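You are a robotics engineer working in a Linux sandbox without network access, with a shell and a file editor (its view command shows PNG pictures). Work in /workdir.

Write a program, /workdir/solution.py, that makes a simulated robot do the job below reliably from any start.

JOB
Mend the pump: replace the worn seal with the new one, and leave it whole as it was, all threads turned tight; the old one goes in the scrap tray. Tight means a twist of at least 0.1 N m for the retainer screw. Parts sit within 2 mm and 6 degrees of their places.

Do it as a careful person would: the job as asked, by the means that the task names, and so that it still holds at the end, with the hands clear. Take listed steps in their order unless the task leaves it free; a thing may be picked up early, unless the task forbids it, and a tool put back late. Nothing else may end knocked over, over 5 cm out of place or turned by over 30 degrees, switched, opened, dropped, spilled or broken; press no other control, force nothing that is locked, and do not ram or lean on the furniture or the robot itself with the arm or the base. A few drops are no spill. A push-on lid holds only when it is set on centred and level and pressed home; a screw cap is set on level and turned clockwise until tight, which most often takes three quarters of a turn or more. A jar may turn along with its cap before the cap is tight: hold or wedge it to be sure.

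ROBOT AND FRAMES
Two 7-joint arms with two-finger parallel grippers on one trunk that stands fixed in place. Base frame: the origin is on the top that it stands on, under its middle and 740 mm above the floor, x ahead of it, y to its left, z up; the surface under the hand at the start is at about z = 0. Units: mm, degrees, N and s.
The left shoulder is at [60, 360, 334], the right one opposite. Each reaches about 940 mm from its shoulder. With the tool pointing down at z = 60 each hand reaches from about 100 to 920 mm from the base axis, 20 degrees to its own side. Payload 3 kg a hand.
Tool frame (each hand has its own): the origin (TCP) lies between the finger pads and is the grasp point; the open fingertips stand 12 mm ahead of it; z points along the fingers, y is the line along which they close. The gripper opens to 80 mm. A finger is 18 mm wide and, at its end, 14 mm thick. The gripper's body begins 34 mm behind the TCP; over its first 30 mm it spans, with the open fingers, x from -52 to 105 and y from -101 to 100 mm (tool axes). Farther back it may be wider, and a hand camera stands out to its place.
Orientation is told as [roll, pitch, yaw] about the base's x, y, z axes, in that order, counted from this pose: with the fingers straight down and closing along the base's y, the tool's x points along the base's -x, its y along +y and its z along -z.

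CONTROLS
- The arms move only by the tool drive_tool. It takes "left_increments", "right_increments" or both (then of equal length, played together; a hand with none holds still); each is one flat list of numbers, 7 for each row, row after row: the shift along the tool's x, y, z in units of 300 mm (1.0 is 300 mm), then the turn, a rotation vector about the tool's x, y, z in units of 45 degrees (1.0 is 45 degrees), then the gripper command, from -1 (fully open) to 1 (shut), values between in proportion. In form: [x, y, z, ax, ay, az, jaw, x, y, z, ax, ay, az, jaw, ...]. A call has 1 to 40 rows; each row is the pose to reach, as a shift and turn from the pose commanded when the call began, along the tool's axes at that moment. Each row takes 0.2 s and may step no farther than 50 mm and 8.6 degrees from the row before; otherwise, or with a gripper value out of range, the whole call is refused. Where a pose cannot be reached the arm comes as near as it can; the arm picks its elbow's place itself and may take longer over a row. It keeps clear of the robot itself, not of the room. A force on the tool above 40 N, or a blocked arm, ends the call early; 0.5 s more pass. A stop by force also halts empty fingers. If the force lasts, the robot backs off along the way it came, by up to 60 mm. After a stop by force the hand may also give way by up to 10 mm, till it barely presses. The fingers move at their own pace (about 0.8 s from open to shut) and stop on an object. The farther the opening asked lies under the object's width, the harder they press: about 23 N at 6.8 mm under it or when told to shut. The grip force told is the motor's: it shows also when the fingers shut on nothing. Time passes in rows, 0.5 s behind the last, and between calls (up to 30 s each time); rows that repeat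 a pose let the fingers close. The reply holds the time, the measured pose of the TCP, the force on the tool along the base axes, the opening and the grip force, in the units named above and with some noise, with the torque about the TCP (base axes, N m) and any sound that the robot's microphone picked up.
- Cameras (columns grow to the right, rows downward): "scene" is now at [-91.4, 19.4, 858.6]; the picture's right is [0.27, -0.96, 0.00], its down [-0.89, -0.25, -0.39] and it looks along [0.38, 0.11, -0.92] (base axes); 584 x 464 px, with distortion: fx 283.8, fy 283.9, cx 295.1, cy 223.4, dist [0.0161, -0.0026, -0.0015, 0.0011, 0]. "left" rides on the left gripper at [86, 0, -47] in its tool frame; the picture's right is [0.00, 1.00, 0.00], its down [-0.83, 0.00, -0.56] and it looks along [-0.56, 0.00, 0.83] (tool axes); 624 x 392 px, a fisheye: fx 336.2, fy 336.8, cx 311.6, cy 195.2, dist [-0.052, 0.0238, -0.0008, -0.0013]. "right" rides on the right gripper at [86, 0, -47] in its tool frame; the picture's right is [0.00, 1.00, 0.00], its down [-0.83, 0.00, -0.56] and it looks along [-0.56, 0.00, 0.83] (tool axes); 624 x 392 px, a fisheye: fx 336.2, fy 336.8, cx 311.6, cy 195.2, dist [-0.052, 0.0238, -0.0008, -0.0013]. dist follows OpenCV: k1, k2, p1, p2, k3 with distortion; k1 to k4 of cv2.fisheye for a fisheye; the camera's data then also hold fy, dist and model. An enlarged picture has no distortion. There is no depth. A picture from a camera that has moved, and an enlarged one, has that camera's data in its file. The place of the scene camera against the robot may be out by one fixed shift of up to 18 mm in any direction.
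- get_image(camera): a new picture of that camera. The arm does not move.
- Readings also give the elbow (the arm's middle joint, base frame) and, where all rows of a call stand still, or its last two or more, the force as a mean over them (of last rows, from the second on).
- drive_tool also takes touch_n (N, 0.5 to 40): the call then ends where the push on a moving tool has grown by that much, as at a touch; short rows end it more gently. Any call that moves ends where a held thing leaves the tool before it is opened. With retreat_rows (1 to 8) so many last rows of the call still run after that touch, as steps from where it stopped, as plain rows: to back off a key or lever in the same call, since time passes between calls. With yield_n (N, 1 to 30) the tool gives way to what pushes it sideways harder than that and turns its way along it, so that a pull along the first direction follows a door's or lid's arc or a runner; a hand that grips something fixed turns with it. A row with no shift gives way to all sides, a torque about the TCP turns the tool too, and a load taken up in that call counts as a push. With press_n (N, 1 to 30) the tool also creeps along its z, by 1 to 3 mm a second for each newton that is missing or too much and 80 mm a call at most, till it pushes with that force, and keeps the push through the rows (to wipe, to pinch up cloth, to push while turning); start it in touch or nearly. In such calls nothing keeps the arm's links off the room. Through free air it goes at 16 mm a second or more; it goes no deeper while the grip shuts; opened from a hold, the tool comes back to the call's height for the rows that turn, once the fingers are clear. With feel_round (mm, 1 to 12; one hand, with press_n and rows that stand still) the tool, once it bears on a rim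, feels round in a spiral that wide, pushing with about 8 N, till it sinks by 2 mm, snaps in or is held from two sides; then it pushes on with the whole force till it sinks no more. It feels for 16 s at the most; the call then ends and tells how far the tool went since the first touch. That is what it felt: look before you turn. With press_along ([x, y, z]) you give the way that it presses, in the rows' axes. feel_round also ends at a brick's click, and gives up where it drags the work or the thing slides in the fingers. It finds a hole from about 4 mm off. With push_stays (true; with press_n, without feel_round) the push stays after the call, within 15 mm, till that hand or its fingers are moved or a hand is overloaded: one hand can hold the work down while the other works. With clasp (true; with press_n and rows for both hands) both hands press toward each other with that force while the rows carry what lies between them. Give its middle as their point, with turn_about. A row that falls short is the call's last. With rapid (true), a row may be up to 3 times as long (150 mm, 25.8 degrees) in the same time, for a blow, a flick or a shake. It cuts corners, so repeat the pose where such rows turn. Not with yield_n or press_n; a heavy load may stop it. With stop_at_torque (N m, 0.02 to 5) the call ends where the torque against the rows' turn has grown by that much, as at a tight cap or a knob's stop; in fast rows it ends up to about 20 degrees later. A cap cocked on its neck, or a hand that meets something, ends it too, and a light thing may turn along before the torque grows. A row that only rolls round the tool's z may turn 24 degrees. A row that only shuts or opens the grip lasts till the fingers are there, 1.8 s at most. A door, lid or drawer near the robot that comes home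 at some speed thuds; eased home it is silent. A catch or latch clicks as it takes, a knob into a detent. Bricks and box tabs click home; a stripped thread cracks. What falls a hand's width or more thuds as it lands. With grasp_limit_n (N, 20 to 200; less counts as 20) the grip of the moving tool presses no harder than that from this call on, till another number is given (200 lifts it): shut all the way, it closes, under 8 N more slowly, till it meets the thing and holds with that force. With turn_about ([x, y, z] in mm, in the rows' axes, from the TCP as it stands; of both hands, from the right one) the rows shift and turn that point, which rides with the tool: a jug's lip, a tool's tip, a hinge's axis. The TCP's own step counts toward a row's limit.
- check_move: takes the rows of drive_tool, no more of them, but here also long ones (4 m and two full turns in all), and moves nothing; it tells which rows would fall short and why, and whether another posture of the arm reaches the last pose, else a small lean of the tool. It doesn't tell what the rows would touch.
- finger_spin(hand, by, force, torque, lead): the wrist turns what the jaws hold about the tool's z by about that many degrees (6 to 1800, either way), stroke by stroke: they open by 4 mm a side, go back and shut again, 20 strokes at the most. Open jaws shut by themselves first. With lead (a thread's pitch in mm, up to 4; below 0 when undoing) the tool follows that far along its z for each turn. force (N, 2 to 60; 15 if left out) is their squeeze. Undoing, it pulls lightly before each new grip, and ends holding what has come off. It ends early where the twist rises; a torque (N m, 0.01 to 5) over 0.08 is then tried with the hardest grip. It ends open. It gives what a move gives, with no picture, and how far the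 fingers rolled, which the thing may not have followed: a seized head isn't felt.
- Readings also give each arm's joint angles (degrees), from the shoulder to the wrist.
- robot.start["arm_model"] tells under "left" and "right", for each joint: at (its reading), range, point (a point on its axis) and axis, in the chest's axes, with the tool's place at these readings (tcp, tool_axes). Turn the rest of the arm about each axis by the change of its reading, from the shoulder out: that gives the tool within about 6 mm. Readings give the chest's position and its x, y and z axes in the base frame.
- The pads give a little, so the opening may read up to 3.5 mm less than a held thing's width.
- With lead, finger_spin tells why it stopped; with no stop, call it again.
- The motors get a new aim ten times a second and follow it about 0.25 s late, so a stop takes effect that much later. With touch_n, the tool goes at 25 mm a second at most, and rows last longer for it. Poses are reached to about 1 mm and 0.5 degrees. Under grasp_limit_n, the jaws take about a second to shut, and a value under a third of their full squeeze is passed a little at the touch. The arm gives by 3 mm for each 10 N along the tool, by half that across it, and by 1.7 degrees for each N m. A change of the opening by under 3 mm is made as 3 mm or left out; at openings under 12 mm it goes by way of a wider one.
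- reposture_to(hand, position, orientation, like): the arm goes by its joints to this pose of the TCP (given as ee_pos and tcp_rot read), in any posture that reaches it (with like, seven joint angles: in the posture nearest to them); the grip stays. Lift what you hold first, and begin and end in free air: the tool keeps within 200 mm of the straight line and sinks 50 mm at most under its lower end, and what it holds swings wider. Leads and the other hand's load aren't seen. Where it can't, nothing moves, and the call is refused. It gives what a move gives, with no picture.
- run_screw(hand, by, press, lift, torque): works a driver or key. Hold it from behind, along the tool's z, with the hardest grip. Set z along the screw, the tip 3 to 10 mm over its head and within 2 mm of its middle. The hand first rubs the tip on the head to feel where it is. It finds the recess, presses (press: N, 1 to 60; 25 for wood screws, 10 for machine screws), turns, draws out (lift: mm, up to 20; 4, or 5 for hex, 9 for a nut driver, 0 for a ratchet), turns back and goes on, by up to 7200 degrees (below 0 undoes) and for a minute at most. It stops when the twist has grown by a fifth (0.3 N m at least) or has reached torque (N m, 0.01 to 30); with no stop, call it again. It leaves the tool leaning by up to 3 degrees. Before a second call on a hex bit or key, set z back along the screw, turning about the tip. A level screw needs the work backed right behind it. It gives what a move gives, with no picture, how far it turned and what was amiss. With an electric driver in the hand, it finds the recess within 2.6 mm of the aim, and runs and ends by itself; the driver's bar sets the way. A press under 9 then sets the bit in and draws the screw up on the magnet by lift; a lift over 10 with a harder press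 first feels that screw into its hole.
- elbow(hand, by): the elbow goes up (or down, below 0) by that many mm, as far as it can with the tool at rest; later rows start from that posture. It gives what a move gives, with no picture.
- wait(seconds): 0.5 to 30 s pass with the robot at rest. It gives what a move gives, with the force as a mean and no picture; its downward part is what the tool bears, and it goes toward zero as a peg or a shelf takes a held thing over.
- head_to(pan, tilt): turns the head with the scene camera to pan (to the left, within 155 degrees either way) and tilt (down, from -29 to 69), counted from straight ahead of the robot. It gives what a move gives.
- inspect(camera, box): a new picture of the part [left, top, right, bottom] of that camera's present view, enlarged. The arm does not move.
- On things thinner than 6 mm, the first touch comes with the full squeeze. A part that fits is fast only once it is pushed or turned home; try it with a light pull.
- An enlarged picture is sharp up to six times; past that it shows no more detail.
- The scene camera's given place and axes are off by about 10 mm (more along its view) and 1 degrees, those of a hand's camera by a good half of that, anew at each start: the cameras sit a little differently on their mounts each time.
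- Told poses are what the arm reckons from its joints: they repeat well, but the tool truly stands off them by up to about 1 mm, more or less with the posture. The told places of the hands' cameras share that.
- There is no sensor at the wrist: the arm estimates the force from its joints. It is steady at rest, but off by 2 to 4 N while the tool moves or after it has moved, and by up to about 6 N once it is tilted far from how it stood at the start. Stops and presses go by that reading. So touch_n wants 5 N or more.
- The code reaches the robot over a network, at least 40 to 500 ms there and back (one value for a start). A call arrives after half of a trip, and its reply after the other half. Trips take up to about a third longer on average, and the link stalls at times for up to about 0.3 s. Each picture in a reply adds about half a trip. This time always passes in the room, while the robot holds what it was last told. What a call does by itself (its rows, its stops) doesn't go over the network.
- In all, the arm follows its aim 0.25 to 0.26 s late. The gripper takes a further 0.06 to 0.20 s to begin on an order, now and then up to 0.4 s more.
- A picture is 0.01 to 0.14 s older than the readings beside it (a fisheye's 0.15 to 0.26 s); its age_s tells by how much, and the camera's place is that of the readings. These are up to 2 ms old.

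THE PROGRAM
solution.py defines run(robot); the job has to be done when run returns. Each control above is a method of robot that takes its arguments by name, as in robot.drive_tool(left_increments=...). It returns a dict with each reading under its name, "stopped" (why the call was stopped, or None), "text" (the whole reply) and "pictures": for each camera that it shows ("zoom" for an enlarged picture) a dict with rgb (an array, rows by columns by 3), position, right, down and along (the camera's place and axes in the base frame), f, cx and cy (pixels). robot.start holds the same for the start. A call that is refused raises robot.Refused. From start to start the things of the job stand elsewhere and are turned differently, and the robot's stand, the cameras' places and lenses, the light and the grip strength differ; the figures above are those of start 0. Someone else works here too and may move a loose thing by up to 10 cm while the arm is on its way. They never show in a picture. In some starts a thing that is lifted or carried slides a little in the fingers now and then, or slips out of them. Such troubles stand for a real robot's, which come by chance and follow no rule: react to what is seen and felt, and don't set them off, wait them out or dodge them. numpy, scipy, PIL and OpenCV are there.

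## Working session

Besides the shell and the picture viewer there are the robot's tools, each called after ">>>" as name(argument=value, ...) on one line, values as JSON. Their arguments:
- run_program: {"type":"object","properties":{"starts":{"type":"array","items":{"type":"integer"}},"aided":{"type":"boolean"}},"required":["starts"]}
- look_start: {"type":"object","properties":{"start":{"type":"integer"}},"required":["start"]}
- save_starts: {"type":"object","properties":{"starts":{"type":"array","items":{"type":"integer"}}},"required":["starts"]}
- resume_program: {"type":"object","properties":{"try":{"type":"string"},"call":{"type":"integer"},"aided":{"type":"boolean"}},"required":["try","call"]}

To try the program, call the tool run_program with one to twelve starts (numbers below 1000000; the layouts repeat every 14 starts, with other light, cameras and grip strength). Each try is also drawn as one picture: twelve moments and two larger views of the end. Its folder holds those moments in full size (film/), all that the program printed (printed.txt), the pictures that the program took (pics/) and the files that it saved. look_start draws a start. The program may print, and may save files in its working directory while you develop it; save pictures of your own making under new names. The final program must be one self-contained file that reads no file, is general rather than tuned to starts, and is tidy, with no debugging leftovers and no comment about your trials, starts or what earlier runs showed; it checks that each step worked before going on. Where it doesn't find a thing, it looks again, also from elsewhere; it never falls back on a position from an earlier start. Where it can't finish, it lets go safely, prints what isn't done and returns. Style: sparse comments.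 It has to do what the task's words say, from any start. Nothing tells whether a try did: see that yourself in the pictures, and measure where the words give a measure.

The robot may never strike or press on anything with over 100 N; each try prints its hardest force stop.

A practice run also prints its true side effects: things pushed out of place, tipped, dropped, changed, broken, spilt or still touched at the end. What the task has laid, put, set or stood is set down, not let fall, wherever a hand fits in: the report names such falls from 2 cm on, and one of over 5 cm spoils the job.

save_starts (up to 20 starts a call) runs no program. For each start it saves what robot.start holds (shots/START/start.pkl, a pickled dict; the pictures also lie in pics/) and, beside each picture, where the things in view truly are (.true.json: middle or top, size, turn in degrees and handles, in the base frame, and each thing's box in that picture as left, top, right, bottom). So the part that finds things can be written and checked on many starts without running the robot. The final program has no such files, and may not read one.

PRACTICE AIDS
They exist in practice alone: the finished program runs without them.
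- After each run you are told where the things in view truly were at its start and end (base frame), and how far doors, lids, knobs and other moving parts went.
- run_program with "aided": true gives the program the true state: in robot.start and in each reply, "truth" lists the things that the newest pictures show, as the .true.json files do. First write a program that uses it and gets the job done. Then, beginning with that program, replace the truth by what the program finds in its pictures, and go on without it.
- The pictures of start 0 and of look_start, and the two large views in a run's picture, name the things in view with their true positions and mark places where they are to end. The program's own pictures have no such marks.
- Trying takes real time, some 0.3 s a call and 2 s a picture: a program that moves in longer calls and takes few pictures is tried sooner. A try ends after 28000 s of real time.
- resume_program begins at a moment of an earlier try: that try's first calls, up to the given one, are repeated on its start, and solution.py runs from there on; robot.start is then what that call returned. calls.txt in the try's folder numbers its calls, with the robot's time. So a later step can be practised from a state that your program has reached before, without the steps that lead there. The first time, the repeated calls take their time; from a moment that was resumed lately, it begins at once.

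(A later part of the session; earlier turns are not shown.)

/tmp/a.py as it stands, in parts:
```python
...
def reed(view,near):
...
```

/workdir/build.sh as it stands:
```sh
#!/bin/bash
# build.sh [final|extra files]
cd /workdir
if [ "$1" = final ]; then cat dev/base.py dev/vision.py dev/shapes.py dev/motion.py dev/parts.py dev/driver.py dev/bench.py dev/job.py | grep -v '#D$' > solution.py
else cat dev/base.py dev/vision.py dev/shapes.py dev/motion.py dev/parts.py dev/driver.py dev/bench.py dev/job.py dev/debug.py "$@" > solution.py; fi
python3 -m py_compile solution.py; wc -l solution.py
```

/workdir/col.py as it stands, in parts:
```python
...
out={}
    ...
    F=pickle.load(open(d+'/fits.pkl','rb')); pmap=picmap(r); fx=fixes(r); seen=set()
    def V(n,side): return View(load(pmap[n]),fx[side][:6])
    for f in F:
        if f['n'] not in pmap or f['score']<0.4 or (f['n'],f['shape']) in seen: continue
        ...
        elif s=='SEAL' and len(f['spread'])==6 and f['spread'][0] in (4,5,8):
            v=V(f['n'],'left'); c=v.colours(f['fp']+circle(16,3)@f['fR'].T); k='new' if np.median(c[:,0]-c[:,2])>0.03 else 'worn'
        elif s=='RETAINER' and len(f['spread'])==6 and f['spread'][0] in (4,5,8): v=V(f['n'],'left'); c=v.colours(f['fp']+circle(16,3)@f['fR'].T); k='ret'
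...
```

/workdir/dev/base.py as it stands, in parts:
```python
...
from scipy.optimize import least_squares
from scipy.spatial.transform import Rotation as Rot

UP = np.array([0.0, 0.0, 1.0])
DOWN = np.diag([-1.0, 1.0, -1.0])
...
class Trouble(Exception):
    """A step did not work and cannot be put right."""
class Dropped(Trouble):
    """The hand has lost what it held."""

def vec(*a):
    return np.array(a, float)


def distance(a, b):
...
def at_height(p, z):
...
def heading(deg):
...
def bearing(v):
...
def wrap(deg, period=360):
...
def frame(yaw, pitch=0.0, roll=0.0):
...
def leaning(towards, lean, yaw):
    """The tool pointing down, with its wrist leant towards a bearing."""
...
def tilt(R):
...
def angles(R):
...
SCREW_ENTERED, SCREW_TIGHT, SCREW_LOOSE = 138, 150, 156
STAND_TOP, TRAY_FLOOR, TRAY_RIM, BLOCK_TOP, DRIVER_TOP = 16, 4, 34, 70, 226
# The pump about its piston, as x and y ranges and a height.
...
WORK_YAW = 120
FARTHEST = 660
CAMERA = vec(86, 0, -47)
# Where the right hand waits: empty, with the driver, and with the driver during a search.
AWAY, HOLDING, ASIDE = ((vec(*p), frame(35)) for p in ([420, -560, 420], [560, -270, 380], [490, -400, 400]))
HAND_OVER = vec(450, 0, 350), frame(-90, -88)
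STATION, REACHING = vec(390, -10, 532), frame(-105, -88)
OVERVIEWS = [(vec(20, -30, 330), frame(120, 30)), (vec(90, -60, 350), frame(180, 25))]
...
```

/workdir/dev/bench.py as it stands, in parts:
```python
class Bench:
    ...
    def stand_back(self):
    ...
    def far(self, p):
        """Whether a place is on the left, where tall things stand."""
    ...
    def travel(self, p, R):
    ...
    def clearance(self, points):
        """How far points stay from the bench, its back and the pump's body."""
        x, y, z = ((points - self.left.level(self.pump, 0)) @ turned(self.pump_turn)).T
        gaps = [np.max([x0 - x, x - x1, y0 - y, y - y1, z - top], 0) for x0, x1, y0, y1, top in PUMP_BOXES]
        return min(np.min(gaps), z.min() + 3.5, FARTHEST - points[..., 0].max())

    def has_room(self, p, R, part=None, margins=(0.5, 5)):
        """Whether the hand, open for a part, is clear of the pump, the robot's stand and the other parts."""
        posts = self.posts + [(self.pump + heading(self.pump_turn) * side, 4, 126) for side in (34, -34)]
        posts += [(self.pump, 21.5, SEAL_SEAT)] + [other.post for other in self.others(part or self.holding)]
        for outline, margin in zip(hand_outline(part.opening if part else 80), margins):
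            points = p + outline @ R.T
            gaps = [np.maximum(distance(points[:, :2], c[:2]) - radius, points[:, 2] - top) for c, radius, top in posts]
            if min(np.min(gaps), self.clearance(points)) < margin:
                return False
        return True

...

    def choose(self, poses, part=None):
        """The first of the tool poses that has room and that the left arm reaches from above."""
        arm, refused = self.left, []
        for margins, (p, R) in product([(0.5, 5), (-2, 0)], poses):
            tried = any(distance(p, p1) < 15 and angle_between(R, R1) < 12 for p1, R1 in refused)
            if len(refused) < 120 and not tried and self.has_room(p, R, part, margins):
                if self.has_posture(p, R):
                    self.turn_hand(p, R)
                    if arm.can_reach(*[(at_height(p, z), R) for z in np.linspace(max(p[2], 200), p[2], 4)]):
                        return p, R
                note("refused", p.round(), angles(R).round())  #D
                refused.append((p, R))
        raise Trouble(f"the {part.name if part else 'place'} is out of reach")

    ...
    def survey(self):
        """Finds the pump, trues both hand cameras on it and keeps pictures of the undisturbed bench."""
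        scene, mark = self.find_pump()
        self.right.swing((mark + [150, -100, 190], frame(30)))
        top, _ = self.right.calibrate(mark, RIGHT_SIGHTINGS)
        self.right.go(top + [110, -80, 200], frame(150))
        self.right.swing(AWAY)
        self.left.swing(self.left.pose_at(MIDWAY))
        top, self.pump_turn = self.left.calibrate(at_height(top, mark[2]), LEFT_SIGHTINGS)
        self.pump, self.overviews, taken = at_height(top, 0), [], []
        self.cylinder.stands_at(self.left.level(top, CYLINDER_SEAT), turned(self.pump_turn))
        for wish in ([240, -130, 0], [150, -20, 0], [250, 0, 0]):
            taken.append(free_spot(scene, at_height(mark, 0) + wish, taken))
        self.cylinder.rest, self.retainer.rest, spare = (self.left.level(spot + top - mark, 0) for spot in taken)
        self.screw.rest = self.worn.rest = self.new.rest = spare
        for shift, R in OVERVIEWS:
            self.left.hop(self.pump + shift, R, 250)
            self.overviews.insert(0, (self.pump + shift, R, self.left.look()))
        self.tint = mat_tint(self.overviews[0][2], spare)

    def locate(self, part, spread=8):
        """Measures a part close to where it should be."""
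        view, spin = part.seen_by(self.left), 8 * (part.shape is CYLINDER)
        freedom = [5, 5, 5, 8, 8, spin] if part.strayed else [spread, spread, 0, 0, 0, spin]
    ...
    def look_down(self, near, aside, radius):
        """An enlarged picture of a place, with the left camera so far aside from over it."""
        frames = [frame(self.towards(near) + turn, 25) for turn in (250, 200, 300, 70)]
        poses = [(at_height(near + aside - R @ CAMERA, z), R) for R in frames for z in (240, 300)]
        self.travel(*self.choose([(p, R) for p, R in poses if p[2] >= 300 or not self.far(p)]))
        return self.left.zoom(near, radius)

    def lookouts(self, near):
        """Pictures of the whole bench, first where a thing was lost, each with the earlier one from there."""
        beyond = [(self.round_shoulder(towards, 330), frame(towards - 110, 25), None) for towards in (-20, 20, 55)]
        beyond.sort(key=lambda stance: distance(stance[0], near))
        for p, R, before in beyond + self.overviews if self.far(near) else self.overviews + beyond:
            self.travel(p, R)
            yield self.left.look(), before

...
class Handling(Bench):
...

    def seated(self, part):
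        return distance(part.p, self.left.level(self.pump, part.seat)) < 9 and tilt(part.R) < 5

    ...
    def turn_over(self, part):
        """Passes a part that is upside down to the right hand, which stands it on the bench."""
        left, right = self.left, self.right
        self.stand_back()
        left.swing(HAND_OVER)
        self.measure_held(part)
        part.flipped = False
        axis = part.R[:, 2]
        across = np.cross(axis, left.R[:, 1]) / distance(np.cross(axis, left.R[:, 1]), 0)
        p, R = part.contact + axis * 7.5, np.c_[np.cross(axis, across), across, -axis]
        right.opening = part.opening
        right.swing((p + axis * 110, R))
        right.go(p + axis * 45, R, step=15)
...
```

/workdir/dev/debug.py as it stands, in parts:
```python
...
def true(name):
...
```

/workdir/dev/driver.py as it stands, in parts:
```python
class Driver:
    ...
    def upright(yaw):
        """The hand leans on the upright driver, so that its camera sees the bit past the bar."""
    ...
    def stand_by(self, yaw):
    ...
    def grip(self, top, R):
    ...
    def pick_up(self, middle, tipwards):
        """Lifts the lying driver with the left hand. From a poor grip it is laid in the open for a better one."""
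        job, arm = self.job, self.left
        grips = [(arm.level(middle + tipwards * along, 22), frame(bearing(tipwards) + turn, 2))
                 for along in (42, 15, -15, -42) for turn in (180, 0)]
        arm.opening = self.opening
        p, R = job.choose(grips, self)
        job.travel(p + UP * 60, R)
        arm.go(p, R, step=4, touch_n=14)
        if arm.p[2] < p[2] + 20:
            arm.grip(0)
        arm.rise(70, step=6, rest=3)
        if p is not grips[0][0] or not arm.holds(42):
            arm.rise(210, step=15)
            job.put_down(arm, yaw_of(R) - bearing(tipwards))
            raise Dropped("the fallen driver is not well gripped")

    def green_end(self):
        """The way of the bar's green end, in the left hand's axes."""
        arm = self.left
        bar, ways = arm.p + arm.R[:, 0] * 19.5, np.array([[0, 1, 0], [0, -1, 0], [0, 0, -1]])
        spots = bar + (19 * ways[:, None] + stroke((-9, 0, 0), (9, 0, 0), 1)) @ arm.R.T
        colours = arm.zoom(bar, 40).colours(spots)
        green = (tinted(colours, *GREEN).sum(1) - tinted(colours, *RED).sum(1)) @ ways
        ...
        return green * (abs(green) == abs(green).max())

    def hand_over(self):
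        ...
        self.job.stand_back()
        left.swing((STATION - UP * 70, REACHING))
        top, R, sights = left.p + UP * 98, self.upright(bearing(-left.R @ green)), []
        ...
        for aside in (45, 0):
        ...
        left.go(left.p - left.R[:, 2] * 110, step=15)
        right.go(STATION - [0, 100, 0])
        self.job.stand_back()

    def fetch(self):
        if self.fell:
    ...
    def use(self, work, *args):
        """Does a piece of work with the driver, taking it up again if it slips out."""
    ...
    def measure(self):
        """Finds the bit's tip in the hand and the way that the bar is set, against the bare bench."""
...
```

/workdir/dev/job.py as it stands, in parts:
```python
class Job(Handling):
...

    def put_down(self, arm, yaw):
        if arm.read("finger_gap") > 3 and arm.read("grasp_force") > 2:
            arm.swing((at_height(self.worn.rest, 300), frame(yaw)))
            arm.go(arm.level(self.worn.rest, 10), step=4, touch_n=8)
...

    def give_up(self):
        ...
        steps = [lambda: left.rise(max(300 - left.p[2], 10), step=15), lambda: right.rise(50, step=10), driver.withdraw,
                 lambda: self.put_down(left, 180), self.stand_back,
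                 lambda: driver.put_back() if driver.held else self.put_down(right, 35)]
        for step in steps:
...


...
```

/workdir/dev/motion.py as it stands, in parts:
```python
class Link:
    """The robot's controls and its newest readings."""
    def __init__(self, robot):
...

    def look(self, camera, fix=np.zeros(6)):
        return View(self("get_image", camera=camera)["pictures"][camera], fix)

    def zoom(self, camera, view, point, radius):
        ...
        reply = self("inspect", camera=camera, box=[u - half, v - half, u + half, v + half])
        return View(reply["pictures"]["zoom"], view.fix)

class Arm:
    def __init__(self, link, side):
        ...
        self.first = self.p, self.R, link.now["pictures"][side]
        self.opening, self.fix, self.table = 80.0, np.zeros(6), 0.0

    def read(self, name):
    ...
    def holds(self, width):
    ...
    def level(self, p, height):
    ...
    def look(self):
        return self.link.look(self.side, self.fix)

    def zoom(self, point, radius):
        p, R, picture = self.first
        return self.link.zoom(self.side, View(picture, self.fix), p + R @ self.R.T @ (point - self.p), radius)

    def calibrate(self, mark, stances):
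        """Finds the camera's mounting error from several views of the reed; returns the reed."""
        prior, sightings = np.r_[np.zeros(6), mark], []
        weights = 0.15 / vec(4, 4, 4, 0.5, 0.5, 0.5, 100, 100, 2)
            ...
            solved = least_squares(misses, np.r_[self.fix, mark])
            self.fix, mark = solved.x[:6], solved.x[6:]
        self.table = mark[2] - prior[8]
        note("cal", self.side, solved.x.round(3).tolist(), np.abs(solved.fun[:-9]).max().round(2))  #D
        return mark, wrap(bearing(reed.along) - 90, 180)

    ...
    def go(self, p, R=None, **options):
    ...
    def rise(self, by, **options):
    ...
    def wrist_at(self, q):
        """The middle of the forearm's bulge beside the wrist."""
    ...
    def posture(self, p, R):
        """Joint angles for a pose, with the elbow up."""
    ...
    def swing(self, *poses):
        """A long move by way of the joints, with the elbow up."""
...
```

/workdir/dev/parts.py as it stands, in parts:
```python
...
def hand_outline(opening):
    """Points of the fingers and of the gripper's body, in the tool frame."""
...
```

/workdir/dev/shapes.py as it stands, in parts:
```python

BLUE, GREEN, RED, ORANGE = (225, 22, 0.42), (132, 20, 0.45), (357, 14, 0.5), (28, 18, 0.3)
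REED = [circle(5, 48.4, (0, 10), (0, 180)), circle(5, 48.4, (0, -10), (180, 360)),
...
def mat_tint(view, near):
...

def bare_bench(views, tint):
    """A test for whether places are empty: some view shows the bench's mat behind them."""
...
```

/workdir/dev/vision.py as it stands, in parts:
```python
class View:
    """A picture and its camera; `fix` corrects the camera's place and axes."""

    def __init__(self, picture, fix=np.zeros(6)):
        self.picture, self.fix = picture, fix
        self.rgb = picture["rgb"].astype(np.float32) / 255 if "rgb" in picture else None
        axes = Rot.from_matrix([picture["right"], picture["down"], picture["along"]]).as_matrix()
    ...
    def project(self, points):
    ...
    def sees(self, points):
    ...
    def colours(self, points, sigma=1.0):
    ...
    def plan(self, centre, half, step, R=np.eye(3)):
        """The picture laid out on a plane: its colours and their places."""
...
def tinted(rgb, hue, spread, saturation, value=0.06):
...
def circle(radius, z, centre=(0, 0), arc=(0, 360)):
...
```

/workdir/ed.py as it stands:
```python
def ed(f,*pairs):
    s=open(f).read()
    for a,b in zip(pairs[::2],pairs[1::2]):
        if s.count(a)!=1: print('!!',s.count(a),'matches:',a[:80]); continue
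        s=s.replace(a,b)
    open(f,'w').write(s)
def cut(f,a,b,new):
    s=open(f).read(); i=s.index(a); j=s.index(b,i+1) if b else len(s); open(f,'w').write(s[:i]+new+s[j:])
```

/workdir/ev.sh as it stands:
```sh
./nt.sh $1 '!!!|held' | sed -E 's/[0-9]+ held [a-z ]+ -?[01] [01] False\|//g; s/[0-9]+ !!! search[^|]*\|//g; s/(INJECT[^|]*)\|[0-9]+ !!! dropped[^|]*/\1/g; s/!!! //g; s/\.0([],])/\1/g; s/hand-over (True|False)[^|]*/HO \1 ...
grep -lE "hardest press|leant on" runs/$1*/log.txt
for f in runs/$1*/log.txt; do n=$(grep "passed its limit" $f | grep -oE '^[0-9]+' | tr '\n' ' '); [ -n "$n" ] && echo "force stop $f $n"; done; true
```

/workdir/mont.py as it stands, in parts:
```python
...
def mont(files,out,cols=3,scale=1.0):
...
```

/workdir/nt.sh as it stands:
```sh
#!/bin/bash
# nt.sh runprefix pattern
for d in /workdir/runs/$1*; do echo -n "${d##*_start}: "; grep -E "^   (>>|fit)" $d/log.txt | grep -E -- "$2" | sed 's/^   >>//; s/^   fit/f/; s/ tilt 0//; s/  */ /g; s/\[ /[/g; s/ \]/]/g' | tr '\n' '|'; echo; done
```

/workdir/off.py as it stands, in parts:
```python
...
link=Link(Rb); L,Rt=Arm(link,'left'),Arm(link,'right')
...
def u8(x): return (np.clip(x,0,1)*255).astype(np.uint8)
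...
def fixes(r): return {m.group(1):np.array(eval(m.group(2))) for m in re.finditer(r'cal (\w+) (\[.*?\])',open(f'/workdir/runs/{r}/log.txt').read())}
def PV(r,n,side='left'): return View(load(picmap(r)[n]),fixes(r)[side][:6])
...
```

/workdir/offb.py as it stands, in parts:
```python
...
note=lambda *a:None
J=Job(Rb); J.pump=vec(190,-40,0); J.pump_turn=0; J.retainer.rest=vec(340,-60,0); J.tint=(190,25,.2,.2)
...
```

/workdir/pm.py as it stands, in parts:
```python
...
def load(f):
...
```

View /workdir/pics/m.png

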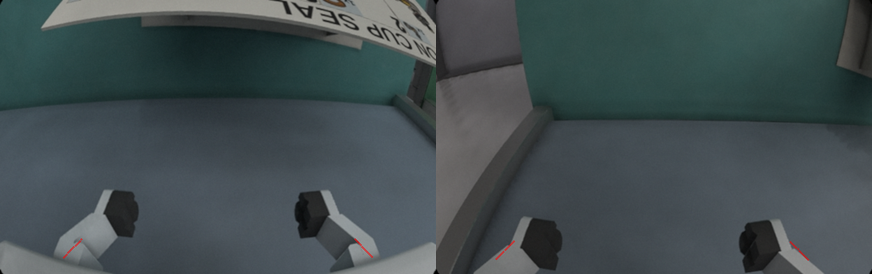

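```bash
cd /workdir && python3 - <<'E'
from ed import *
ed('col.py','''    def V(n,side): return View(load(pmap[n]),fx[side][:6])
''','''    G={}
    for side in ('left','right'):
        ns=[int(x) for x in re.findall(r'>>(\\d+) cal '+side,open(d+'/log.txt').read())]
        cs=np.vstack([View(load(pmap[n]),fx[side][:6]).colours(fx[side][6:]+circle(20,0)) for n in ns])
        G[side]=np.median(cs.mean(1,keepdims=True)/cs,0).astype(np.float32)
        out.setdefault('gain',[]).append((r,*G[side],cs.max()))
    def V(n,side):
        v=View(load(pmap[n]),fx[side][:6]); v.rgb=v.rgb*G[side]; return v
''','np.median(c[:,0]-c[:,2])>0.03','np.median(c[:,0]-c[:,2])>0.06')
E
python3 col.py 030 031 036 | head -9
```

```text
gain 54 27 H[0.89 0.93 0.99 1.03 1.05] S[0.98 0.98 1.   1.01 1.01] V[0.96 0.97 1.01 1.08 1.12] shade[0.65 0.77 0.91 1.   1.  ]
green 129 26 H[130.05 132.89 135.54 137.56 138.1 ] S[0.61 0.63 0.66 0.71 0.72] V[0.15 0.17 0.21 0.26 0.28] shade[0. 0. 0. 0. 0.]
blue 129 26 H[218.66 219.01 219.71 220.24 220.52] S[0.71 0.72 0.75 0.78 0.8 ] V[0.19 0.21 0.28 0.33 0.35] shade[0. 0. 0. 0. 0.]
mat 129 26 H[177.   177.73 180.19 182.56 182.72] S[0.32 0.33 0.34 0.36 0.36] V[0.29 0.32 0.41 0.49 0.51] shade[0. 0. 0. 0. 0.]
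wood 48 24 H[29.9  30.33 31.33 32.78 33.37] S[0.36 0.37 0.41 0.44 0.45] V[0.39 0.4  0.51 0.59 0.61] shade[0.99 0.99 1.01 1.03 1.04]
ret 111 22 H[-25.74  -7.4   29.4  237.75 261.36] S[0.01 0.01 0.02 0.04 0.05] V[0.22 0.26 0.44 0.69 0.78] shade[1.04 1.16 1.53 2.09 2.26]
worn 22 22 H[-11.48  -2.47  16.03  38.79 263.69] S[0.01 0.01 0.03 0.06 0.07] V[0.11 0.14 0.17 0.21 0.22] shade[0.59 0.68 0.77 0.9  0.99]
tray 22 22 H[-2.56 -2.48 -2.03 -1.2  -0.95] S[0.73 0.73 0.78 0.82 0.82] V[0.33 0.35 0.49 0.57 0.65] shade[0.92 1.02 1.15 1.29 1.3 ]
new 67 22 H[24.62 25.22 26.97 28.9  29.39] S[0.4  0.42 0.55 0.63 0.66] V[0.25 0.28 0.36 0.45 0.48] shade[0.91 1.04 1.14 1.3  1.54]
```

```bash
cd /workdir && cat dev/ddrop.py offb.py && python3 - <<'E'
from ed import *
ed('dev/vision.py','''`fix` corrects the camera's place and axes."""''','''`fix` corrects the camera's place and axes, `gain` its colour cast."""''',
'''    def __init__(self, picture, fix=np.zeros(6)):
        self.picture, self.fix = picture, fix
        self.rgb = picture["rgb"].astype(np.float32) / 255 if''','''    def __init__(self, picture, fix=np.zeros(6), gain=1.0):
        self.picture, self.fix, self.gain = picture, fix, gain
        self.rgb = (picture["rgb"] / 255 * gain).astype(np.float32) if''')
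ed('dev/motion.py','''    def look(self, camera, fix=np.zeros(6)):
        return View(self("get_image", camera=camera)["pictures"][camera], fix)''','''    def look(self, camera, *corrections):
        return View(self("get_image", camera=camera)["pictures"][camera], *corrections)''',
'["zoom"], view.fix)','["zoom"], view.fix, view.gain)',
'self.opening, self.fix, self.table = 80.0, np.zeros(6), 0.0','self.opening, self.fix, self.gain, self.table = 80.0, np.zeros(6), 1.0, 0.0',
'self.link.look(self.side, self.fix)','self.link.look(self.side, self.fix, self.gain)',
'''        return self.link.zoom(self.side, View(picture, self.fix), p + R''','''        return self.link.zoom(self.side, View(picture, self.fix, self.gain), p + R''',
'''mounting error from several views of the reed; returns the reed."""
        prior, sightings = np.r_[np.zeros(6), mark], []''','''mounting error and cast from views of the cylinder's top; returns its place and turn."""
        prior, sightings, greys = np.r_[np.zeros(6), mark], [], []''',
'''            self.fix, mark = solved.x[:6], solved.x[6:]
''','''            self.fix, mark = solved.x[:6], solved.x[6:]
            greys += list(view.colours(reed.centre + circle(20, 0)) + 1e-3)
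        self.gain = np.median(np.mean(greys, 1, keepdims=True) / greys, 0)
''')
ed('dev/shapes.py','(225, 22, 0.42), (132, 20, 0.45), (357, 14, 0.5), (28, 18, 0.3)','(222, 22, 0.45), (134, 20, 0.45), (357, 14, 0.5), (28, 18, 0.22)')
E
grep -n "cal " runs/036_start130/log.txt | head -3; sed -n '/def calibrate/,/return mark/p' dev/motion.py | tail -12
```

```text
# practice harness: lets the driver fall once, then goes on till the screw is undone and the driver is back
HD=dict(left=None,job=None)
_steps=Job.steps
def steps(self):
    r=np.random.default_rng(int(abs(self.link.robot.start["pictures"]["scene"]["position"][0]*1000))+5)
    HD.update(job=self,left=r.uniform(0,3000)); s=_steps(self)
    return s[:3]+[s[7],s[8]]
Job.steps=steps
_playd=Arm.play
def playd(self,poses,**options):
    if HD["left"] is not None and self.side=="right" and HD["job"].driver.held and not options:
        p=self.p
        for k,(p1,R1) in enumerate(poses):
            HD["left"]-=distance(p,p1); p=p1
            if HD["left"]<0:
                HD["left"]=None; _playd(self,poses[:k]); self.opening=80
                note("!!! INJECT",p.round()); _playd(self,poses[k:k+2]); self.grip(80)
                raise Dropped("injected")
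    return _playd(self,poses,**options)
Arm.play=playd
exec(open('/workdir/off.py').read())
for f in ('parts','driver','bench','job'): exec(open(f'/workdir/dev/{f}.py').read())
note=lambda *a:None
J=Job(Rb); J.pump=vec(190,-40,0); J.pump_turn=0; J.retainer.rest=vec(340,-60,0); J.tint=(190,25,.2,.2)
J.cylinder.stands_at(vec(430,-170,0))
def place(part,mid,axis):
    axis=np.array(axis,float)/np.linalg.norm(axis); R=Rot.align_vectors([axis],[UP])[0].as_matrix(); part.stands_at(vec(*mid)-axis*part.shape.height/2,R); part.flipped=tilt(R)>110
def options(part,n=3):
    G=J.grasps(part,[])
    for m in [(0.5,5),(-2,0)]:
        ok=[g for g in G if J.has_room(*g,part,m)]
        print(m,len(ok),[(angles(R).round().tolist(),bool(J.has_posture(p,R))) for p,R in ok[::max(1,len(ok)//n)]])
15:   >>12 cal right [1.32, -2.036, 8.385, 0.523, -0.202, -0.06, 191.236, -39.523, 159.524] 0.08
30:   >>26 cal left [-5.393, -0.056, 3.614, 0.234, 0.285, -0.698, 191.237, -39.815, 159.827] 0.26
                    break
            else:
                raise Trouble(f"the {self.side} camera does not find the cylinder")
            camera = {key: value for key, value in view.picture.items() if key != "rgb"}
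            sightings.append((camera, view.project(reed.centre), view.scale(mark)))
            solved = least_squares(misses, np.r_[self.fix, mark])
            self.fix, mark = solved.x[:6], solved.x[6:]
            greys += list(view.colours(reed.centre + circle(20, 0)) + 1e-3)
        self.gain = np.median(np.mean(greys, 1, keepdims=True) / greys, 0)
        self.table = mark[2] - prior[8]
        note("cal", self.side, solved.x.round(3).tolist(), np.abs(solved.fun[:-9]).max().round(2))  #D
        return mark, wrap(bearing(reed.along) - 90, 180)
```

```bash
cd /workdir && python3 - <<'E'
exec(open('off.py').read())
res={}
for f in sorted(glob.glob('shots/*/start.pkl')):
    n=int(f.split('/')[1])
    class Rb: start=pickle.load(open(f,'rb'))
    a=Arm(Link(Rb),'right'); v=View(a.first[2])
    xs=np.arange(540,860,2.); g=np.stack(np.meshgrid(xs,np.arange(-250,-50,5.),[0],indexing='ij'),-1)[:,:,0]
    c=np.median(v.colours(g),1); h=cv2.cvtColor(c[:,None],cv2.COLOR_RGB2HSV)[:,0]
    k=np.abs(wrap(h[4:,0]-h[:-4,0])).argmax()
    res.setdefault(n%14,[]).append((int(xs[k+2]),int(h[k-5,0]),int(h[k+10,0]),int(a.p[0])))
for k in sorted(res): print(k,res[k])
E
```

```text
0 [(720, 173, 201, 573), (712, 172, 202, 534)]
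1 [(714, 187, 213, 565), (708, 177, 202, 573)]
2 [(712, 178, 204, 506), (724, 179, 209, 566), (708, 175, 200, 548), (712, 165, 188, 459)]
3 [(706, 174, 202, 545), (726, 170, 195, 553), (712, 185, 211, 570)]
4 [(718, 172, 198, 564), (710, 169, 194, 605)]
5 [(714, 174, 202, 570)]
6 [(712, 184, 211, 499), (718, 172, 196, 537)]
7 [(710, 172, 199, 567), (720, 177, 203, 615)]
8 [(710, 178, 204, 601), (710, 172, 208, 598)]
9 [(718, 179, 203, 506), (718, 176, 201, 545)]
10 [(712, 170, 195, 602)]
11 [(710, 186, 211, 554), (706, 178, 201, 617), (718, 171, 202, 542), (714, 173, 200, 558)]
12 [(656, 182, 206, 573), (666, 183, 209, 573), (656, 175, 199, 573), (660, 174, 199, 573), (652, 171, 199, 573), (656, 178, 204, 573)]
13 [(708, 175, 206, 582)]
```

```bash
cd /workdir && python3 - <<'E'
from ed import *
ed('dev/base.py','FARTHEST = 660\n','')
ed('dev/shapes.py','''def bare_bench(''','''def mat_end(view, tint, near):
    """How far ahead of the robot the mat meets the wall."""
    rgb, grid = view.plan(near, 300, 3)
    return grid[tinted(rgb, tint[0], 12, tint[2]).mean(1) > 0.2, 0, 0].max(initial=near[0])


def bare_bench(''')
ed('dev/bench.py','FARTHEST - points[..., 0].max()','self.wall - 5 - points[..., 0].max()',
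'the bench, its back and the pump','the bench, the wall and the pump',
'''        self.tint = mat_tint(self.overviews[0][2], spare)
''','''        self.tint = mat_tint(self.overviews[0][2], spare)
        p, _, picture = self.right.first
        self.wall = mat_end(View(picture, self.right.fix, self.right.gain), self.tint, self.right.level(p, 0))
        note("wall", self.wall, np.round(self.tint, 2), self.left.gain.round(2), self.right.gain.round(2))  #D
''',
'''        poses = [(at_height(near + aside - R @ CAMERA, z), R) for R in frames for z in (240, 300)]
''','''        eye = vec(min(near[0], self.wall - 130), near[1], 0) + aside
        poses = [(at_height(eye - R @ CAMERA, z), R) for R in frames for z in (240, 300)]
''',
'''        for p, R, before in beyond + self.overviews if self.far(near) else self.overviews + beyond:
''','''        close = self.overviews + [(vec(self.wall - 220, self.pump[1] - 60, 330), frame(180, 25), None)]
        for p, R, before in beyond + close if self.far(near) else close + beyond:
''',
'''                note("refused", p.round(), angles(R).round())  #D
                refused.append((p, R))
        raise Trouble(f"the {part.name if part else 'place'} is out of reach")''','''                note("refused", p.round(), angles(R).round())  #D
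                refused.append((p, R))
        raise OutOfReach(f"the {part.name if part else 'place'} is out of reach")''')
ed('dev/base.py','''def vec(''','''class OutOfReach(Trouble):
    """There is no room for the hand."""


def vec(''')
ed('dev/driver.py','''        p, R = job.choose(grips, self)
''','''        try:
            p, R = job.choose(grips, self)
        except OutOfReach:
            job.draw_out(arm.level(middle, 42), self)
            raise Dropped("the fallen driver lies out of reach") from None
''')
ed('dev/bench.py','''    def seated(self, part):''','''    def draw_out(self, top, thing):
        """Slides a hemmed-in thing towards the open under the shut fingers."""
        arm, way = self.left, at_height(self.worn.rest - top, 0)
        frames = [leaning(bearing(way) + aside, lean, yaw)
                  for lean in (15, 30, 45, 60) for aside in (0, 40, -40) for yaw in range(0, 360, 30)]
        arm.opening = 0
        p, R = self.choose([(top + UP * 12 - R[:, 2] * 12, R) for R in frames], thing, 0)
        self.travel(p + UP * 40, R)
        arm.go(p - UP * 20, R, step=3, touch_n=6)
        arm.go(arm.p + way * min(1, 110 / distance(way, 0)), step=5, press_n=10, press_along=(-R[2]).tolist())
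        note("!!! drawn", top.round(), angles(R).round(), arm.p.round(), true("electric cross screwdriver"))  #D
        arm.rise(60)

    def seated(self, part):''',
'def choose(self, poses, part=None):','def choose(self, poses, part=None, opening=None):',
'self.has_room(p, R, part, margins):\n                if self.has_posture','self.has_room(p, R, part, margins, opening):\n                if self.has_posture',
'def has_room(self, p, R, part=None, margins=(0.5, 5)):','def has_room(self, p, R, part=None, margins=(0.5, 5), opening=None):',
'hand_outline(part.opening if part else 80)','hand_outline(opening if opening is not None else part.opening if part else 80)')
ed('offb.py','J.pump_turn=0;','J.pump_turn=0; J.wall=712; J.worn.rest=vec(440,-40,0);')
E
cat > dev/ddrop.py <<'E'


# practice harness: lets the driver fall on its usual ways, again and again
HD=dict(left=None,job=None)
_steps=Job.steps
def steps(self):
    r=np.random.default_rng(int(abs(self.link.robot.start["pictures"]["scene"]["position"][0]*1000))+5)
    HD.update(job=self); s=_steps(self); d=self.driver
    def once():
        d.use(lambda: (self.right.swing(d.stand_by(90)), d.measure(), self.right.go(at_height(self.pump, d.reach + 190), d.upright(90))))
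        HD["left"]=r.uniform(*RANGE)
        d.use(d.withdraw); HD["left"]=None
        note("!!! OK")
    return s[:2]+[("drop",once)]*4+[s[8]]
RANGE=(330,440)
Job.steps=steps
_playd=Arm.play
def playd(self,poses,**options):
    if HD["left"] is not None and self.side=="right" and HD["job"].driver.held and not options:
        p=self.p
        for k,(p1,R1) in enumerate(poses):
            HD["left"]-=distance(p,p1); p=p1
            if HD["left"]<0:
                HD["left"]=None; _playd(self,poses[:max(k-2,0)]); self.opening=80
                note("!!! INJECT",p.round()); _playd(self,poses[max(k-2,0):k+2]); self.grip(80)
                raise Dropped("injected")
    return _playd(self,poses,**options)
Arm.play=playd
E
./build.sh dev/ddrop.py
```

```text
1728 solution.py
```

>>> run_program(starts=[146,140,152,142], aided=true)

```text
start 146: the program ran to its end; ended at 275 s after 129 calls; force stops 0; side effects: rs block power is still touched; picture: runs/041_start146/film.png
truly, at the start (base frame, mm): new seal middle [250.0, -260.0, 20.0], turned -90.0 degrees; finned cylinder middle [190.0, -40.0, 134.0], turned -90.0 degrees; scrap tray top [250.0, 600.0, 4.0], turned -180.0 degrees; cup seal leaflet middle [478.0, 365.0, 133.0], turned -103.0 degrees; electric cross screwdriver middle [211.0, 390.0, 159.0], turned -90.0 degrees; way bar (green end pushed in: it drives in; red: o middle [216.0, 390.0, 108.0], slid to -5.0 (shut -5.0, open 5.0); tool block middle [210.0, 390.0, 35.0], turned -90.0 degrees
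truly, at the end (base frame, mm): new seal middle [250.0, -260.0, 20.0], turned -90.0 degrees; seal retainer middle [190.0, -40.0, 139.0], turned -90.0 degrees; finned cylinder middle [428.0, -170.0, 24.0], turned -91.0 degrees; retainer screw middle [190.0, -40.0, 137.0], turned -90.0 degrees; worn seal middle [190.0, -40.0, 134.0], turned -90.0 degrees; scrap tray top [250.0, 600.0, 4.0], turned -180.0 degrees; electric cross screwdriver middle [441.0, -132.0, 510.0], turned -69.0 degrees; way bar (green end pushed in: it drives in; red: o middle [449.0, -132.0, 460.0], slid to -5.0 (shut -5.0, open 5.0); electric cross screwdriver shaft middle [449.0, -136.0, 407.0], turned to -0.0 degrees (shut 0.0, open 360.0); cup seal leaflet middle [478.0, 365.0, 133.0], turned -103.0 degrees
truly, parts that move: way bar (green end pushed in: it drives in; red: o slides from -5 (shut) to 5 (open) mm: -5 at the start, -5 to -5 on the way, -5 at the end; electric cross screwdriver shaft turns from 0 (shut) to 360 (open) degrees: -0 at the start, -0 to -0 on the way, -0 at the end
Stopped: the right arm falls short. Not done: drop, drop, drop, drop, put the driver back.

start 140: the program ran to its end; ended at 248 s after 134 calls; force stops 0; side effects: rs block power is still touched; picture: runs/041_start140/film.png
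truly, at the start (base frame, mm): new seal middle [250.0, -260.0, 20.0], turned -90.0 degrees; finned cylinder middle [190.0, -40.0, 134.0], turned -90.0 degrees; scrap tray top [250.0, 600.0, 4.0], turned -180.0 degrees; cup seal leaflet middle [483.0, 404.0, 133.0], turned -93.0 degrees; electric cross screwdriver middle [211.0, 390.0, 159.0], turned -90.0 degrees
truly, at the end (base frame, mm): new seal middle [250.0, -260.0, 20.0], turned -90.0 degrees; seal retainer middle [190.0, -40.0, 139.0], turned -90.0 degrees; finned cylinder middle [429.0, -171.0, 24.0], turned -90.0 degrees; retainer screw middle [190.0, -40.0, 137.0], turned -90.0 degrees; worn seal middle [190.0, -40.0, 134.0], turned -90.0 degrees; scrap tray top [250.0, 600.0, 4.0], turned -180.0 degrees; electric cross screwdriver middle [438.0, -134.0, 505.0], turned -71.0 degrees; way bar (green end pushed in: it drives in; red: o middle [446.0, -134.0, 455.0], slid to -5.0 (shut -5.0, open 5.0); electric cross screwdriver shaft middle [445.0, -138.0, 401.0], turned to 0.0 degrees (shut 0.0, open 360.0)
truly, parts that move: way bar (green end pushed in: it drives in; red: o slides from -5 (shut) to 5 (open) mm: -5 at the start, -5 to -5 on the way, -5 at the end; electric cross screwdriver shaft turns from 0 (shut) to 360 (open) degrees: -0 at the start, -0 to -0 on the way, 0 at the end
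Stopped: the right arm falls short. Not done: drop, drop, drop, drop, put the driver back.

start 152: the program ran to its end; ended at 212 s after 113 calls; force stops 0; side effects: none; picture: runs/041_start152/film.png
truly, at the start (base frame, mm): new seal middle [200.0, -310.0, 20.0], turned -90.0 degrees; finned cylinder middle [140.0, -90.0, 134.0], turned -90.0 degrees; scrap tray top [200.0, 550.0, 4.0], turned -180.0 degrees; cup seal leaflet middle [404.0, 323.0, 133.0], turned -104.0 degrees; electric cross screwdriver middle [199.0, 333.0, 159.0], turned -101.0 degrees
truly, at the end (base frame, mm): new seal middle [200.0, -310.0, 20.0], turned -90.0 degrees; seal retainer middle [140.0, -90.0, 139.0], turned -90.0 degrees; finned cylinder middle [381.0, -220.0, 24.0], turned -90.0 degrees; retainer screw middle [140.0, -90.0, 137.0], turned -90.0 degrees; worn seal middle [140.0, -90.0, 134.0], turned -90.0 degrees; scrap tray top [200.0, 550.0, 4.0], turned -180.0 degrees; cup seal leaflet middle [404.0, 324.0, 133.0], turned -104.0 degrees
truly, parts that move: way bar (green end pushed in: it drives in; red: o slides from -5 (shut) to 5 (open) mm: -5 at the start, -5 to -5 on the way, -5 at the end; electric cross screwdriver shaft turns from 0 (shut) to 360 (open) degrees: -0 at the start, -0 to -0 on the way, -0 at the end
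Stopped: stopped in row 12 (left hand): the arm was blocked; the commanded pose is now the measured one. Not done: drop, drop, drop, drop, put the driver back.

start 142: the program ran to its end; ended at 718 s after 345 calls; force stops 0; side effects: rs block power was dropped, not set down; picture: runs/041_start142/film.png
truly, at the start (base frame, mm): new seal middle [250.0, -310.0, 20.0], turned -90.0 degrees; finned cylinder middle [190.0, -90.0, 134.0], turned -90.0 degrees; scrap tray top [250.0, 550.0, 4.0], turned -180.0 degrees; cup seal leaflet middle [473.0, 410.0, 133.0], turned -89.0 degrees; electric cross screwdriver middle [211.0, 340.0, 159.0], turned -90.0 degrees; way bar (green end pushed in: it drives in; red: o middle [216.0, 340.0, 108.0], slid to -5.0 (shut -5.0, open 5.0)
truly, at the end (base frame, mm): new seal middle [250.0, -310.0, 20.0], turned -90.0 degrees; seal retainer middle [190.0, -90.0, 139.0], turned -90.0 degrees; finned cylinder middle [428.0, -219.0, 24.0], turned -88.0 degrees; retainer screw middle [190.0, -90.0, 137.0], turned -90.0 degrees; worn seal middle [190.0, -90.0, 134.0], turned -90.0 degrees; scrap tray top [250.0, 550.0, 4.0], turned -180.0 degrees; cup seal leaflet middle [473.0, 410.0, 133.0], turned -89.0 degrees
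truly, parts that move: way bar (green end pushed in: it drives in; red: o slides from -5 (shut) to 5 (open) mm: -5 at the start, -5 to 5 on the way, -5 at the end; electric cross screwdriver shaft turns from 0 (shut) to 360 (open) degrees: -0 at the start, -0 to -0 on the way, -0 at the end
Stopped: the driver does not stay in the hand. Not done: drop, put the driver back.
```

```bash
cd /workdir && ./ev.sh 041; ./nt.sh 041 wall; Q=1 python3 lg.py 041_start146 108-122 electric | cut -c1-230;  Q=1 python3 lg.py 041_start152 98-107 electric | cut -c1-230
```

```text
140: 78 INJECT [530. -222. 385.]|111 green [0 0 -20] [0 0 20] [0 0 0]|121 hand-over [390.9 -9. 561.] [391.6 -9. 561.] ([391, -10, 492], 0)|
142: 79 INJECT [548. -255. 383.]|111 green [0 -34 0] [0 17 0] [17 0 0]|122 hand-over [389.8 -9.5 560.3] [388.8 -9.9 557.] ([389, -11, 490], 0)|132 OK|137 INJECT [523. -225. 389.]|167 green [0 -33 0] [0 17 0] [16 0 0]|178 hand-over [391.2 -9.5 560.] [390.8 -9. 557.1] ([391, -10, 489], 0)|188 OK|193 INJECT [523. -225. 389.]|222 green [0 0 5] [0 0 0] [0 0 5]|233 hand-over [390. -9.6 559.8] [389.7 -9.8 556.6] ([391, -5, 490], 5)|242 OK|247 INJECT [560. -270. 380.]|270 drawn [508. -379. 43.] [-29. -6. 2.] [484. -270. 18.] ([507, -366, 21], 90)|271 dropped driver [420.7 -560.2 420.1]|293 drawn [507. -378. 43.] [-29. -6. 2.] [483. -270. 18.] ([506, -366, 21], 90)|294 dropped driver [419.6 -560. 420.1]|316 drawn [504. -378. 43.] [-29. -6. 2.] [481. -267. 18.] ([503, -361, 21], 90)|317 dropped driver [419.6 -560. 420.1]|339 drawn [501. -374. 43.] [-30. -6. 1.] [479. -264. 18.] ([497, -356, 21], 90)|340 dropped driver [419.6 -560. 420.1]|
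146: 81 INJECT [530. -222. 385.]|105 green [0 0 -16] [0 0 16] [0 0 0]|116 hand-over [389.9 -9.8 560.2] [389.2 -13.2 557.7] ([390, -12, 491], 0)|
152: 79 INJECT [500. -199. 394.]|
runs/041_start152/log.txt
140: 30 wall 713.2 [182.27 25. 0.19 0.19] [1.04 1. 0.96] [1.04 1. 0.96]|
142: 32 wall 716.1 [180.52 25. 0.18 0.19] [1.01 0.99 1.] [1. 0.99 1.01]|
146: 30 wall 713.2 [178.35 25. 0.18 0.15] [0.93 1.01 1.07] [0.94 1. 1.07]|
152: 32 wall 666.3 [181.17 25. 0.19 0.15] [0.99 0.99 1.02] [0.99 0.98 1.03]|
108 repos l 228.4 [441.5,181.2,463.3] [0.2,0.2,-25] F [-0.3,0.6,-2] Tz -0.01 g 42.0 25.2 q [25,-25,0,125,0,80,0]
 T: electric cross ([468,169,462],65,88)
109 l 233.4 [390.1,-10,462.2] [3.5,-87.8,-108] F [0.9,1.1,-7] Tz 0.08 g 42.0 24.7 q [52,-20,-23,141,90,71,-124]
 T: electric cross ([390,-12,491],-15,0)
110 repos l 235.2 [389.9,-9.8,462.2] [2.7,-87.7,-107.2] F [1.3,1.6,-6.8] Tz 0.02 g 42.0 24.8 q [26,-18,0,141,94,79,-124]
 T: electric cross ([390,-12,491],-14,1)
111 r 240.4 [390.4,-170.1,630.8] [0.2,-6.1,-104.7] F [0.1,0.8,0.1] Tz -0.1 g 61.9 0.0 q [-47,-41,44,94,23,116,105]
 T: electric cross ([390,-12,491],-14,0)
112 repos r 242.3 [391.3,-170.2,630.4] [0.2,-5.9,-104.9] F [-0.2,1.3,0.6] Tz -0.05 g 61.9 0.0 q [-20,-29,34,95,11,111,119]
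113 r 244.2 [377.7,-53.2,614.3] [0.1,-6.3,-104.3] F [1.4,0,0.1] Tz -0.02 g 61.9 0.1 q [-48,-39,56,86,29,117,119]
 T: electric cross ([390,-11,491],-14,0)
114 ins
 T: electric cross ([390,-12,491],-14,0)
115 r 246.4 [389.6,-9.6,610.6] [-0.1,-5.9,-104.3] F [0.6,0.1,-0.5] Tz -0.09 g 61.9 0.0 q [-61,-44,62,78,38,121,118]
 T: electric cross ([390,-11,491],-14,0)
116 ins
 T: electric cross ([390,-12,491],-14,0)
 >>116 !!! hand-over [389.9 -9.8 560.2] [389.2 -13.2 557.7] ([390,-12,491],0)
117 r 248.1 [388.6,-14.1,576.5] [0.1,-6.1,-104.8] F [0.4,1.7,0.3] Tz -0.22 g 61.9 0.1 q [-60,-53,58,86,43,120,113]
118 r 251.2 [389.7,-12.4,529.1] [-0.1,-6,-104.5] F [0.7,1.1,0.3] Tz 0.06 g 61.9 0.2 q [-57,-57,58,96,44,115,112] {touch_n: 15}
119 r 253.1 [389.5,-12.3,529.2] [-0.1,-6,-104.5] F [-0.2,1,1] Tz 0.03 g 42.0 25.2 q [-57,-57,58,96,44,115,112] {grasp_limit_n: 200}
120 l 254.6 [390.1,-9.8,462.3] [2.5,-87.8,-107] F [1.6,0.3,-3.4] Tz 0.0 g 79.8 0.0 q [26,-18,0,141,95,79,-124] {grasp_limit_n: 200}
 T: electric cross ([390,-12,490],-15,0)
121 l 257.5 [417.7,96.2,466.2] [2.6,-87.8,-107.1] F [2.1,1.7,-1.9] Tz 0.14 g 79.8 0.0 q [19,-20,-10,142,83,91,-123]
122 r 259.3 [390,-110.4,532.7] [-0.1,-6,-104.5] F [0.3,1.6,-4.7] Tz -0.05 g 42.0 25.4 q [-54,-58,50,107,38,113,100]
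 T: electric cross ([390,-110,495],-15,0)
98 l 181.8 [270.7,-129.9,230.2] [-0.1,25.3,-170.6] F [0.4,0.9,-1.9] Tz -0.11 g 75.9 0.0 q [63,5,9,130,-36,48,-72]
99 check_move every row is in reach
100 l 184.2 [451.6,12.4,239.2] [0.1,24.8,-145.8] F [-0.9,-0.9,-0.8] Tz -0.01 g 75.9 0.1 q [49,2,-2,132,-34,47,-74]
101 ins
102 l 186.7 [270.6,-130,229.2] [-0.1,25,-171] F [-0.2,2.3,0.5] Tz -0.17 g 61.8 0.0 q [60,5,12,130,-36,47,-73]
103 repos l 187.7 [270.4,-130.1,229.3] [-0.1,25,-171.1] F [0.1,1.5,-0.4] Tz -0.15 g 61.8 0.1 q [69,5,4,130,-35,47,-74]
104 l 193.0 [270.8,-126.8,227.8] [1.7,-2.2,-7.6] F [-0.4,-2,-1.4] Tz 0.06 g 61.8 0.0 q [66,5,1,129,-4,47,62]
105 l 194.8 [271,-130.1,230.6] [0,2.3,24.3] F [2.1,-0.2,-1.2] Tz -0.07 g 61.8 0.0 q [65,5,1,128,3,47,88]
106 check_move every row is in reach
107 l 198.1 [474.7,12.5,87.3] [-0.1,1.8,51.5] F [0.2,-0.3,0.1] Tz 0.17 g 61.8 0.1 q [54,24,-14,129,15,29,80] STOP12 the arm was blocked [the left wrist leant on something,up to 10 N]
<run_path>.Trouble: STOP12 the arm was blocked
```

```bash
cd /workdir && python3 - <<'E'
from ed import *
ed('dev/base.py','''class OutOfReach(Trouble):
    """There is no room for the hand."""


''','',
'HAND_OVER = vec(450, 0, 350), frame(-90, -88)\n','PASSING_PART = vec(450, 0, 350), frame(-90, -88)\nPASSING_DRIVER = vec(460, -40, 425), frame(-65, -88)\n',
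'STAND_TOP, TRAY_FLOOR, TRAY_RIM, BLOCK_TOP, DRIVER_TOP = 16, 4, 34, 70, 226','STAND_TOP, TRAY_FLOOR, TRAY_RIM, BLOCK_TOP, DRIVER_TOP, LEAFLET_TOP = 16, 4, 34, 70, 226, 270')
cut('dev/bench.py','    def draw_out','    def seated','')
ed('dev/bench.py','raise OutOfReach(','raise Trouble(',
'def choose(self, poses, part=None, opening=None):','def choose(self, poses, part=None):',
'margins, opening):','margins):',', margins=(0.5, 5), opening=None):',', margins=(0.5, 5)):',
'opening if opening is not None else part','part',
'''        """How far points stay from the bench, the wall and the pump's body."""''','''        """How far points stay from the bench, the wall, the leaflet and the pump's body."""''',
'''        return min(np.min(gaps), z.min() + 3.5''','''        gaps.append(np.maximum(self.leaflet.query(points[..., :2])[0] - 5, z - LEAFLET_TOP))
        return min(np.min(gaps), z.min() + 3.5''',
'''        self.tint = mat_tint(self.overviews[0][2], spare)
        p, _, picture = self.right.first
''','''        self.find_bounds(self.overviews[0][2])

    def find_bounds(self, view):
        """The mat's colour, the wall, and the ground that the leaflet hides beyond the pump."""
        self.tint = mat_tint(view, self.worn.rest)
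        rgb, grid = view.plan(self.pump + [300, 270, 0], 190, 8)
        self.leaflet = KDTree(grid[view.sees(grid) & ~tinted(rgb, *self.tint[:3])][:, :2])
        p, _, picture = self.right.first
''')
ed('dev/base.py','from scipy.spatial.transform','from scipy.spatial import KDTree\nfrom scipy.spatial.transform')
ed('dev/bench.py','left.swing(HAND_OVER)','left.swing(PASSING_PART)')
cut('dev/driver.py','        grips = [(arm.level(middle','    def green_end','''        leans = sorted(product((2, 25, -25, 45, -45), (0, 22, -22)), key=lambda lean: abs(lean[0]) + 2 * abs(lean[1]))
        grips = [(arm.level(middle + tipwards * along, 22 + 0.4 * abs(roll)),
                  frame(bearing(tipwards), 0, roll) @ DOWN @ frame(turn, pitch))
                 for (pitch, roll), along, turn in product(leans, (42, 15, -15, -42), (180, 0))]
        arm.opening = self.opening
        p, R = job.choose(grips, self)
        job.travel(p + UP * 120, R)
        arm.go(p, R, step=5, touch_n=14)
        if arm.p[2] < p[2] + 20:
            arm.grip(0)
        arm.rise(70, step=6, rest=3)
        if distance(p, grips[0][0]) > 1 or tilt(R) < 175 or not arm.holds(42):
            arm.rise(210, step=15)
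            x, _, z = tipwards @ R
            job.put_down(arm, frame(180 * (x > 0), np.degrees(np.arctan(-z / x))))
            raise Dropped("the fallen driver is not well gripped")

''')
ed('dev/driver.py','left.swing((STATION - UP * 70, REACHING))','left.swing(PASSING_DRIVER)',
'''        right.go(STATION - [0, 100, 0])
        self.job.stand_back()

    def fetch''','''        right.go(right.p - [0, 100, 0])
        self.job.stand_back()

    def fetch''')
ed('dev/job.py','def put_down(self, arm, yaw):','def put_down(self, arm, R):','(at_height(self.worn.rest, 300), frame(yaw))','(at_height(self.worn.rest, 300), R)',
'self.put_down(left, 180)','self.put_down(left, frame(180))','self.put_down(right, 35)','self.put_down(right, frame(35))')
ed('offb.py','J.wall=712;','J.wall=712; J.leaflet=KDTree(np.zeros((0,2)));')
E
python3 - <<'E'
exec(open('offb.py').read())
print(J.clearance(vec(400,0,50)),J.clearance(np.array([[400,0,50.],[300,0,20]])))
t=heading(70)
for turn in (0,180):
    R=frame(70,0,22)@DOWN@frame(turn,25); x,_,z=t@R; print(turn,180*(x>0),np.degrees(np.arctan(-z/x)))
ims=[]
for d in sorted(glob.glob('runs/036_*'))+['runs/041_start152']:
    r=d[5:]; n=[int(x) for x in re.findall(r'(\d+) get_image left',open(d+'/log.txt').read())][1]
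    v=PV(r,n); J.pump=at_height(fixes(r)['left'][6:],0); J.worn.rest=J.pump+[250,0,0]; J.find_bounds(v)
    im=u8(v.rgb).copy()
    for u in v.project(np.c_[J.leaflet.data,np.zeros(J.leaflet.n)]): cv2.circle(im,u.astype(int).tolist(),1,(255,0,0),-1)
    ims.append(im[:260,:260])
    print(r,J.leaflet.n,[round(J.clearance(J.left.wrist_at(J.left.posture(J.pump+w,frame(120))))) for w in ([240,-130,30],[150,-20,20],[250,0,13])],end='; ')
mont(ims,'pics/m.png',5,0.8)
E
```

```text
53.5 23.5
0 0 -24.999999999999996
180 180 -25.000000000000004Traceback (most recent call last):
  File "<stdin>", line 9, in <module>
  File "<string>", line 158, in find_bounds
AttributeError: 'float' object has no attribute 'round'
```

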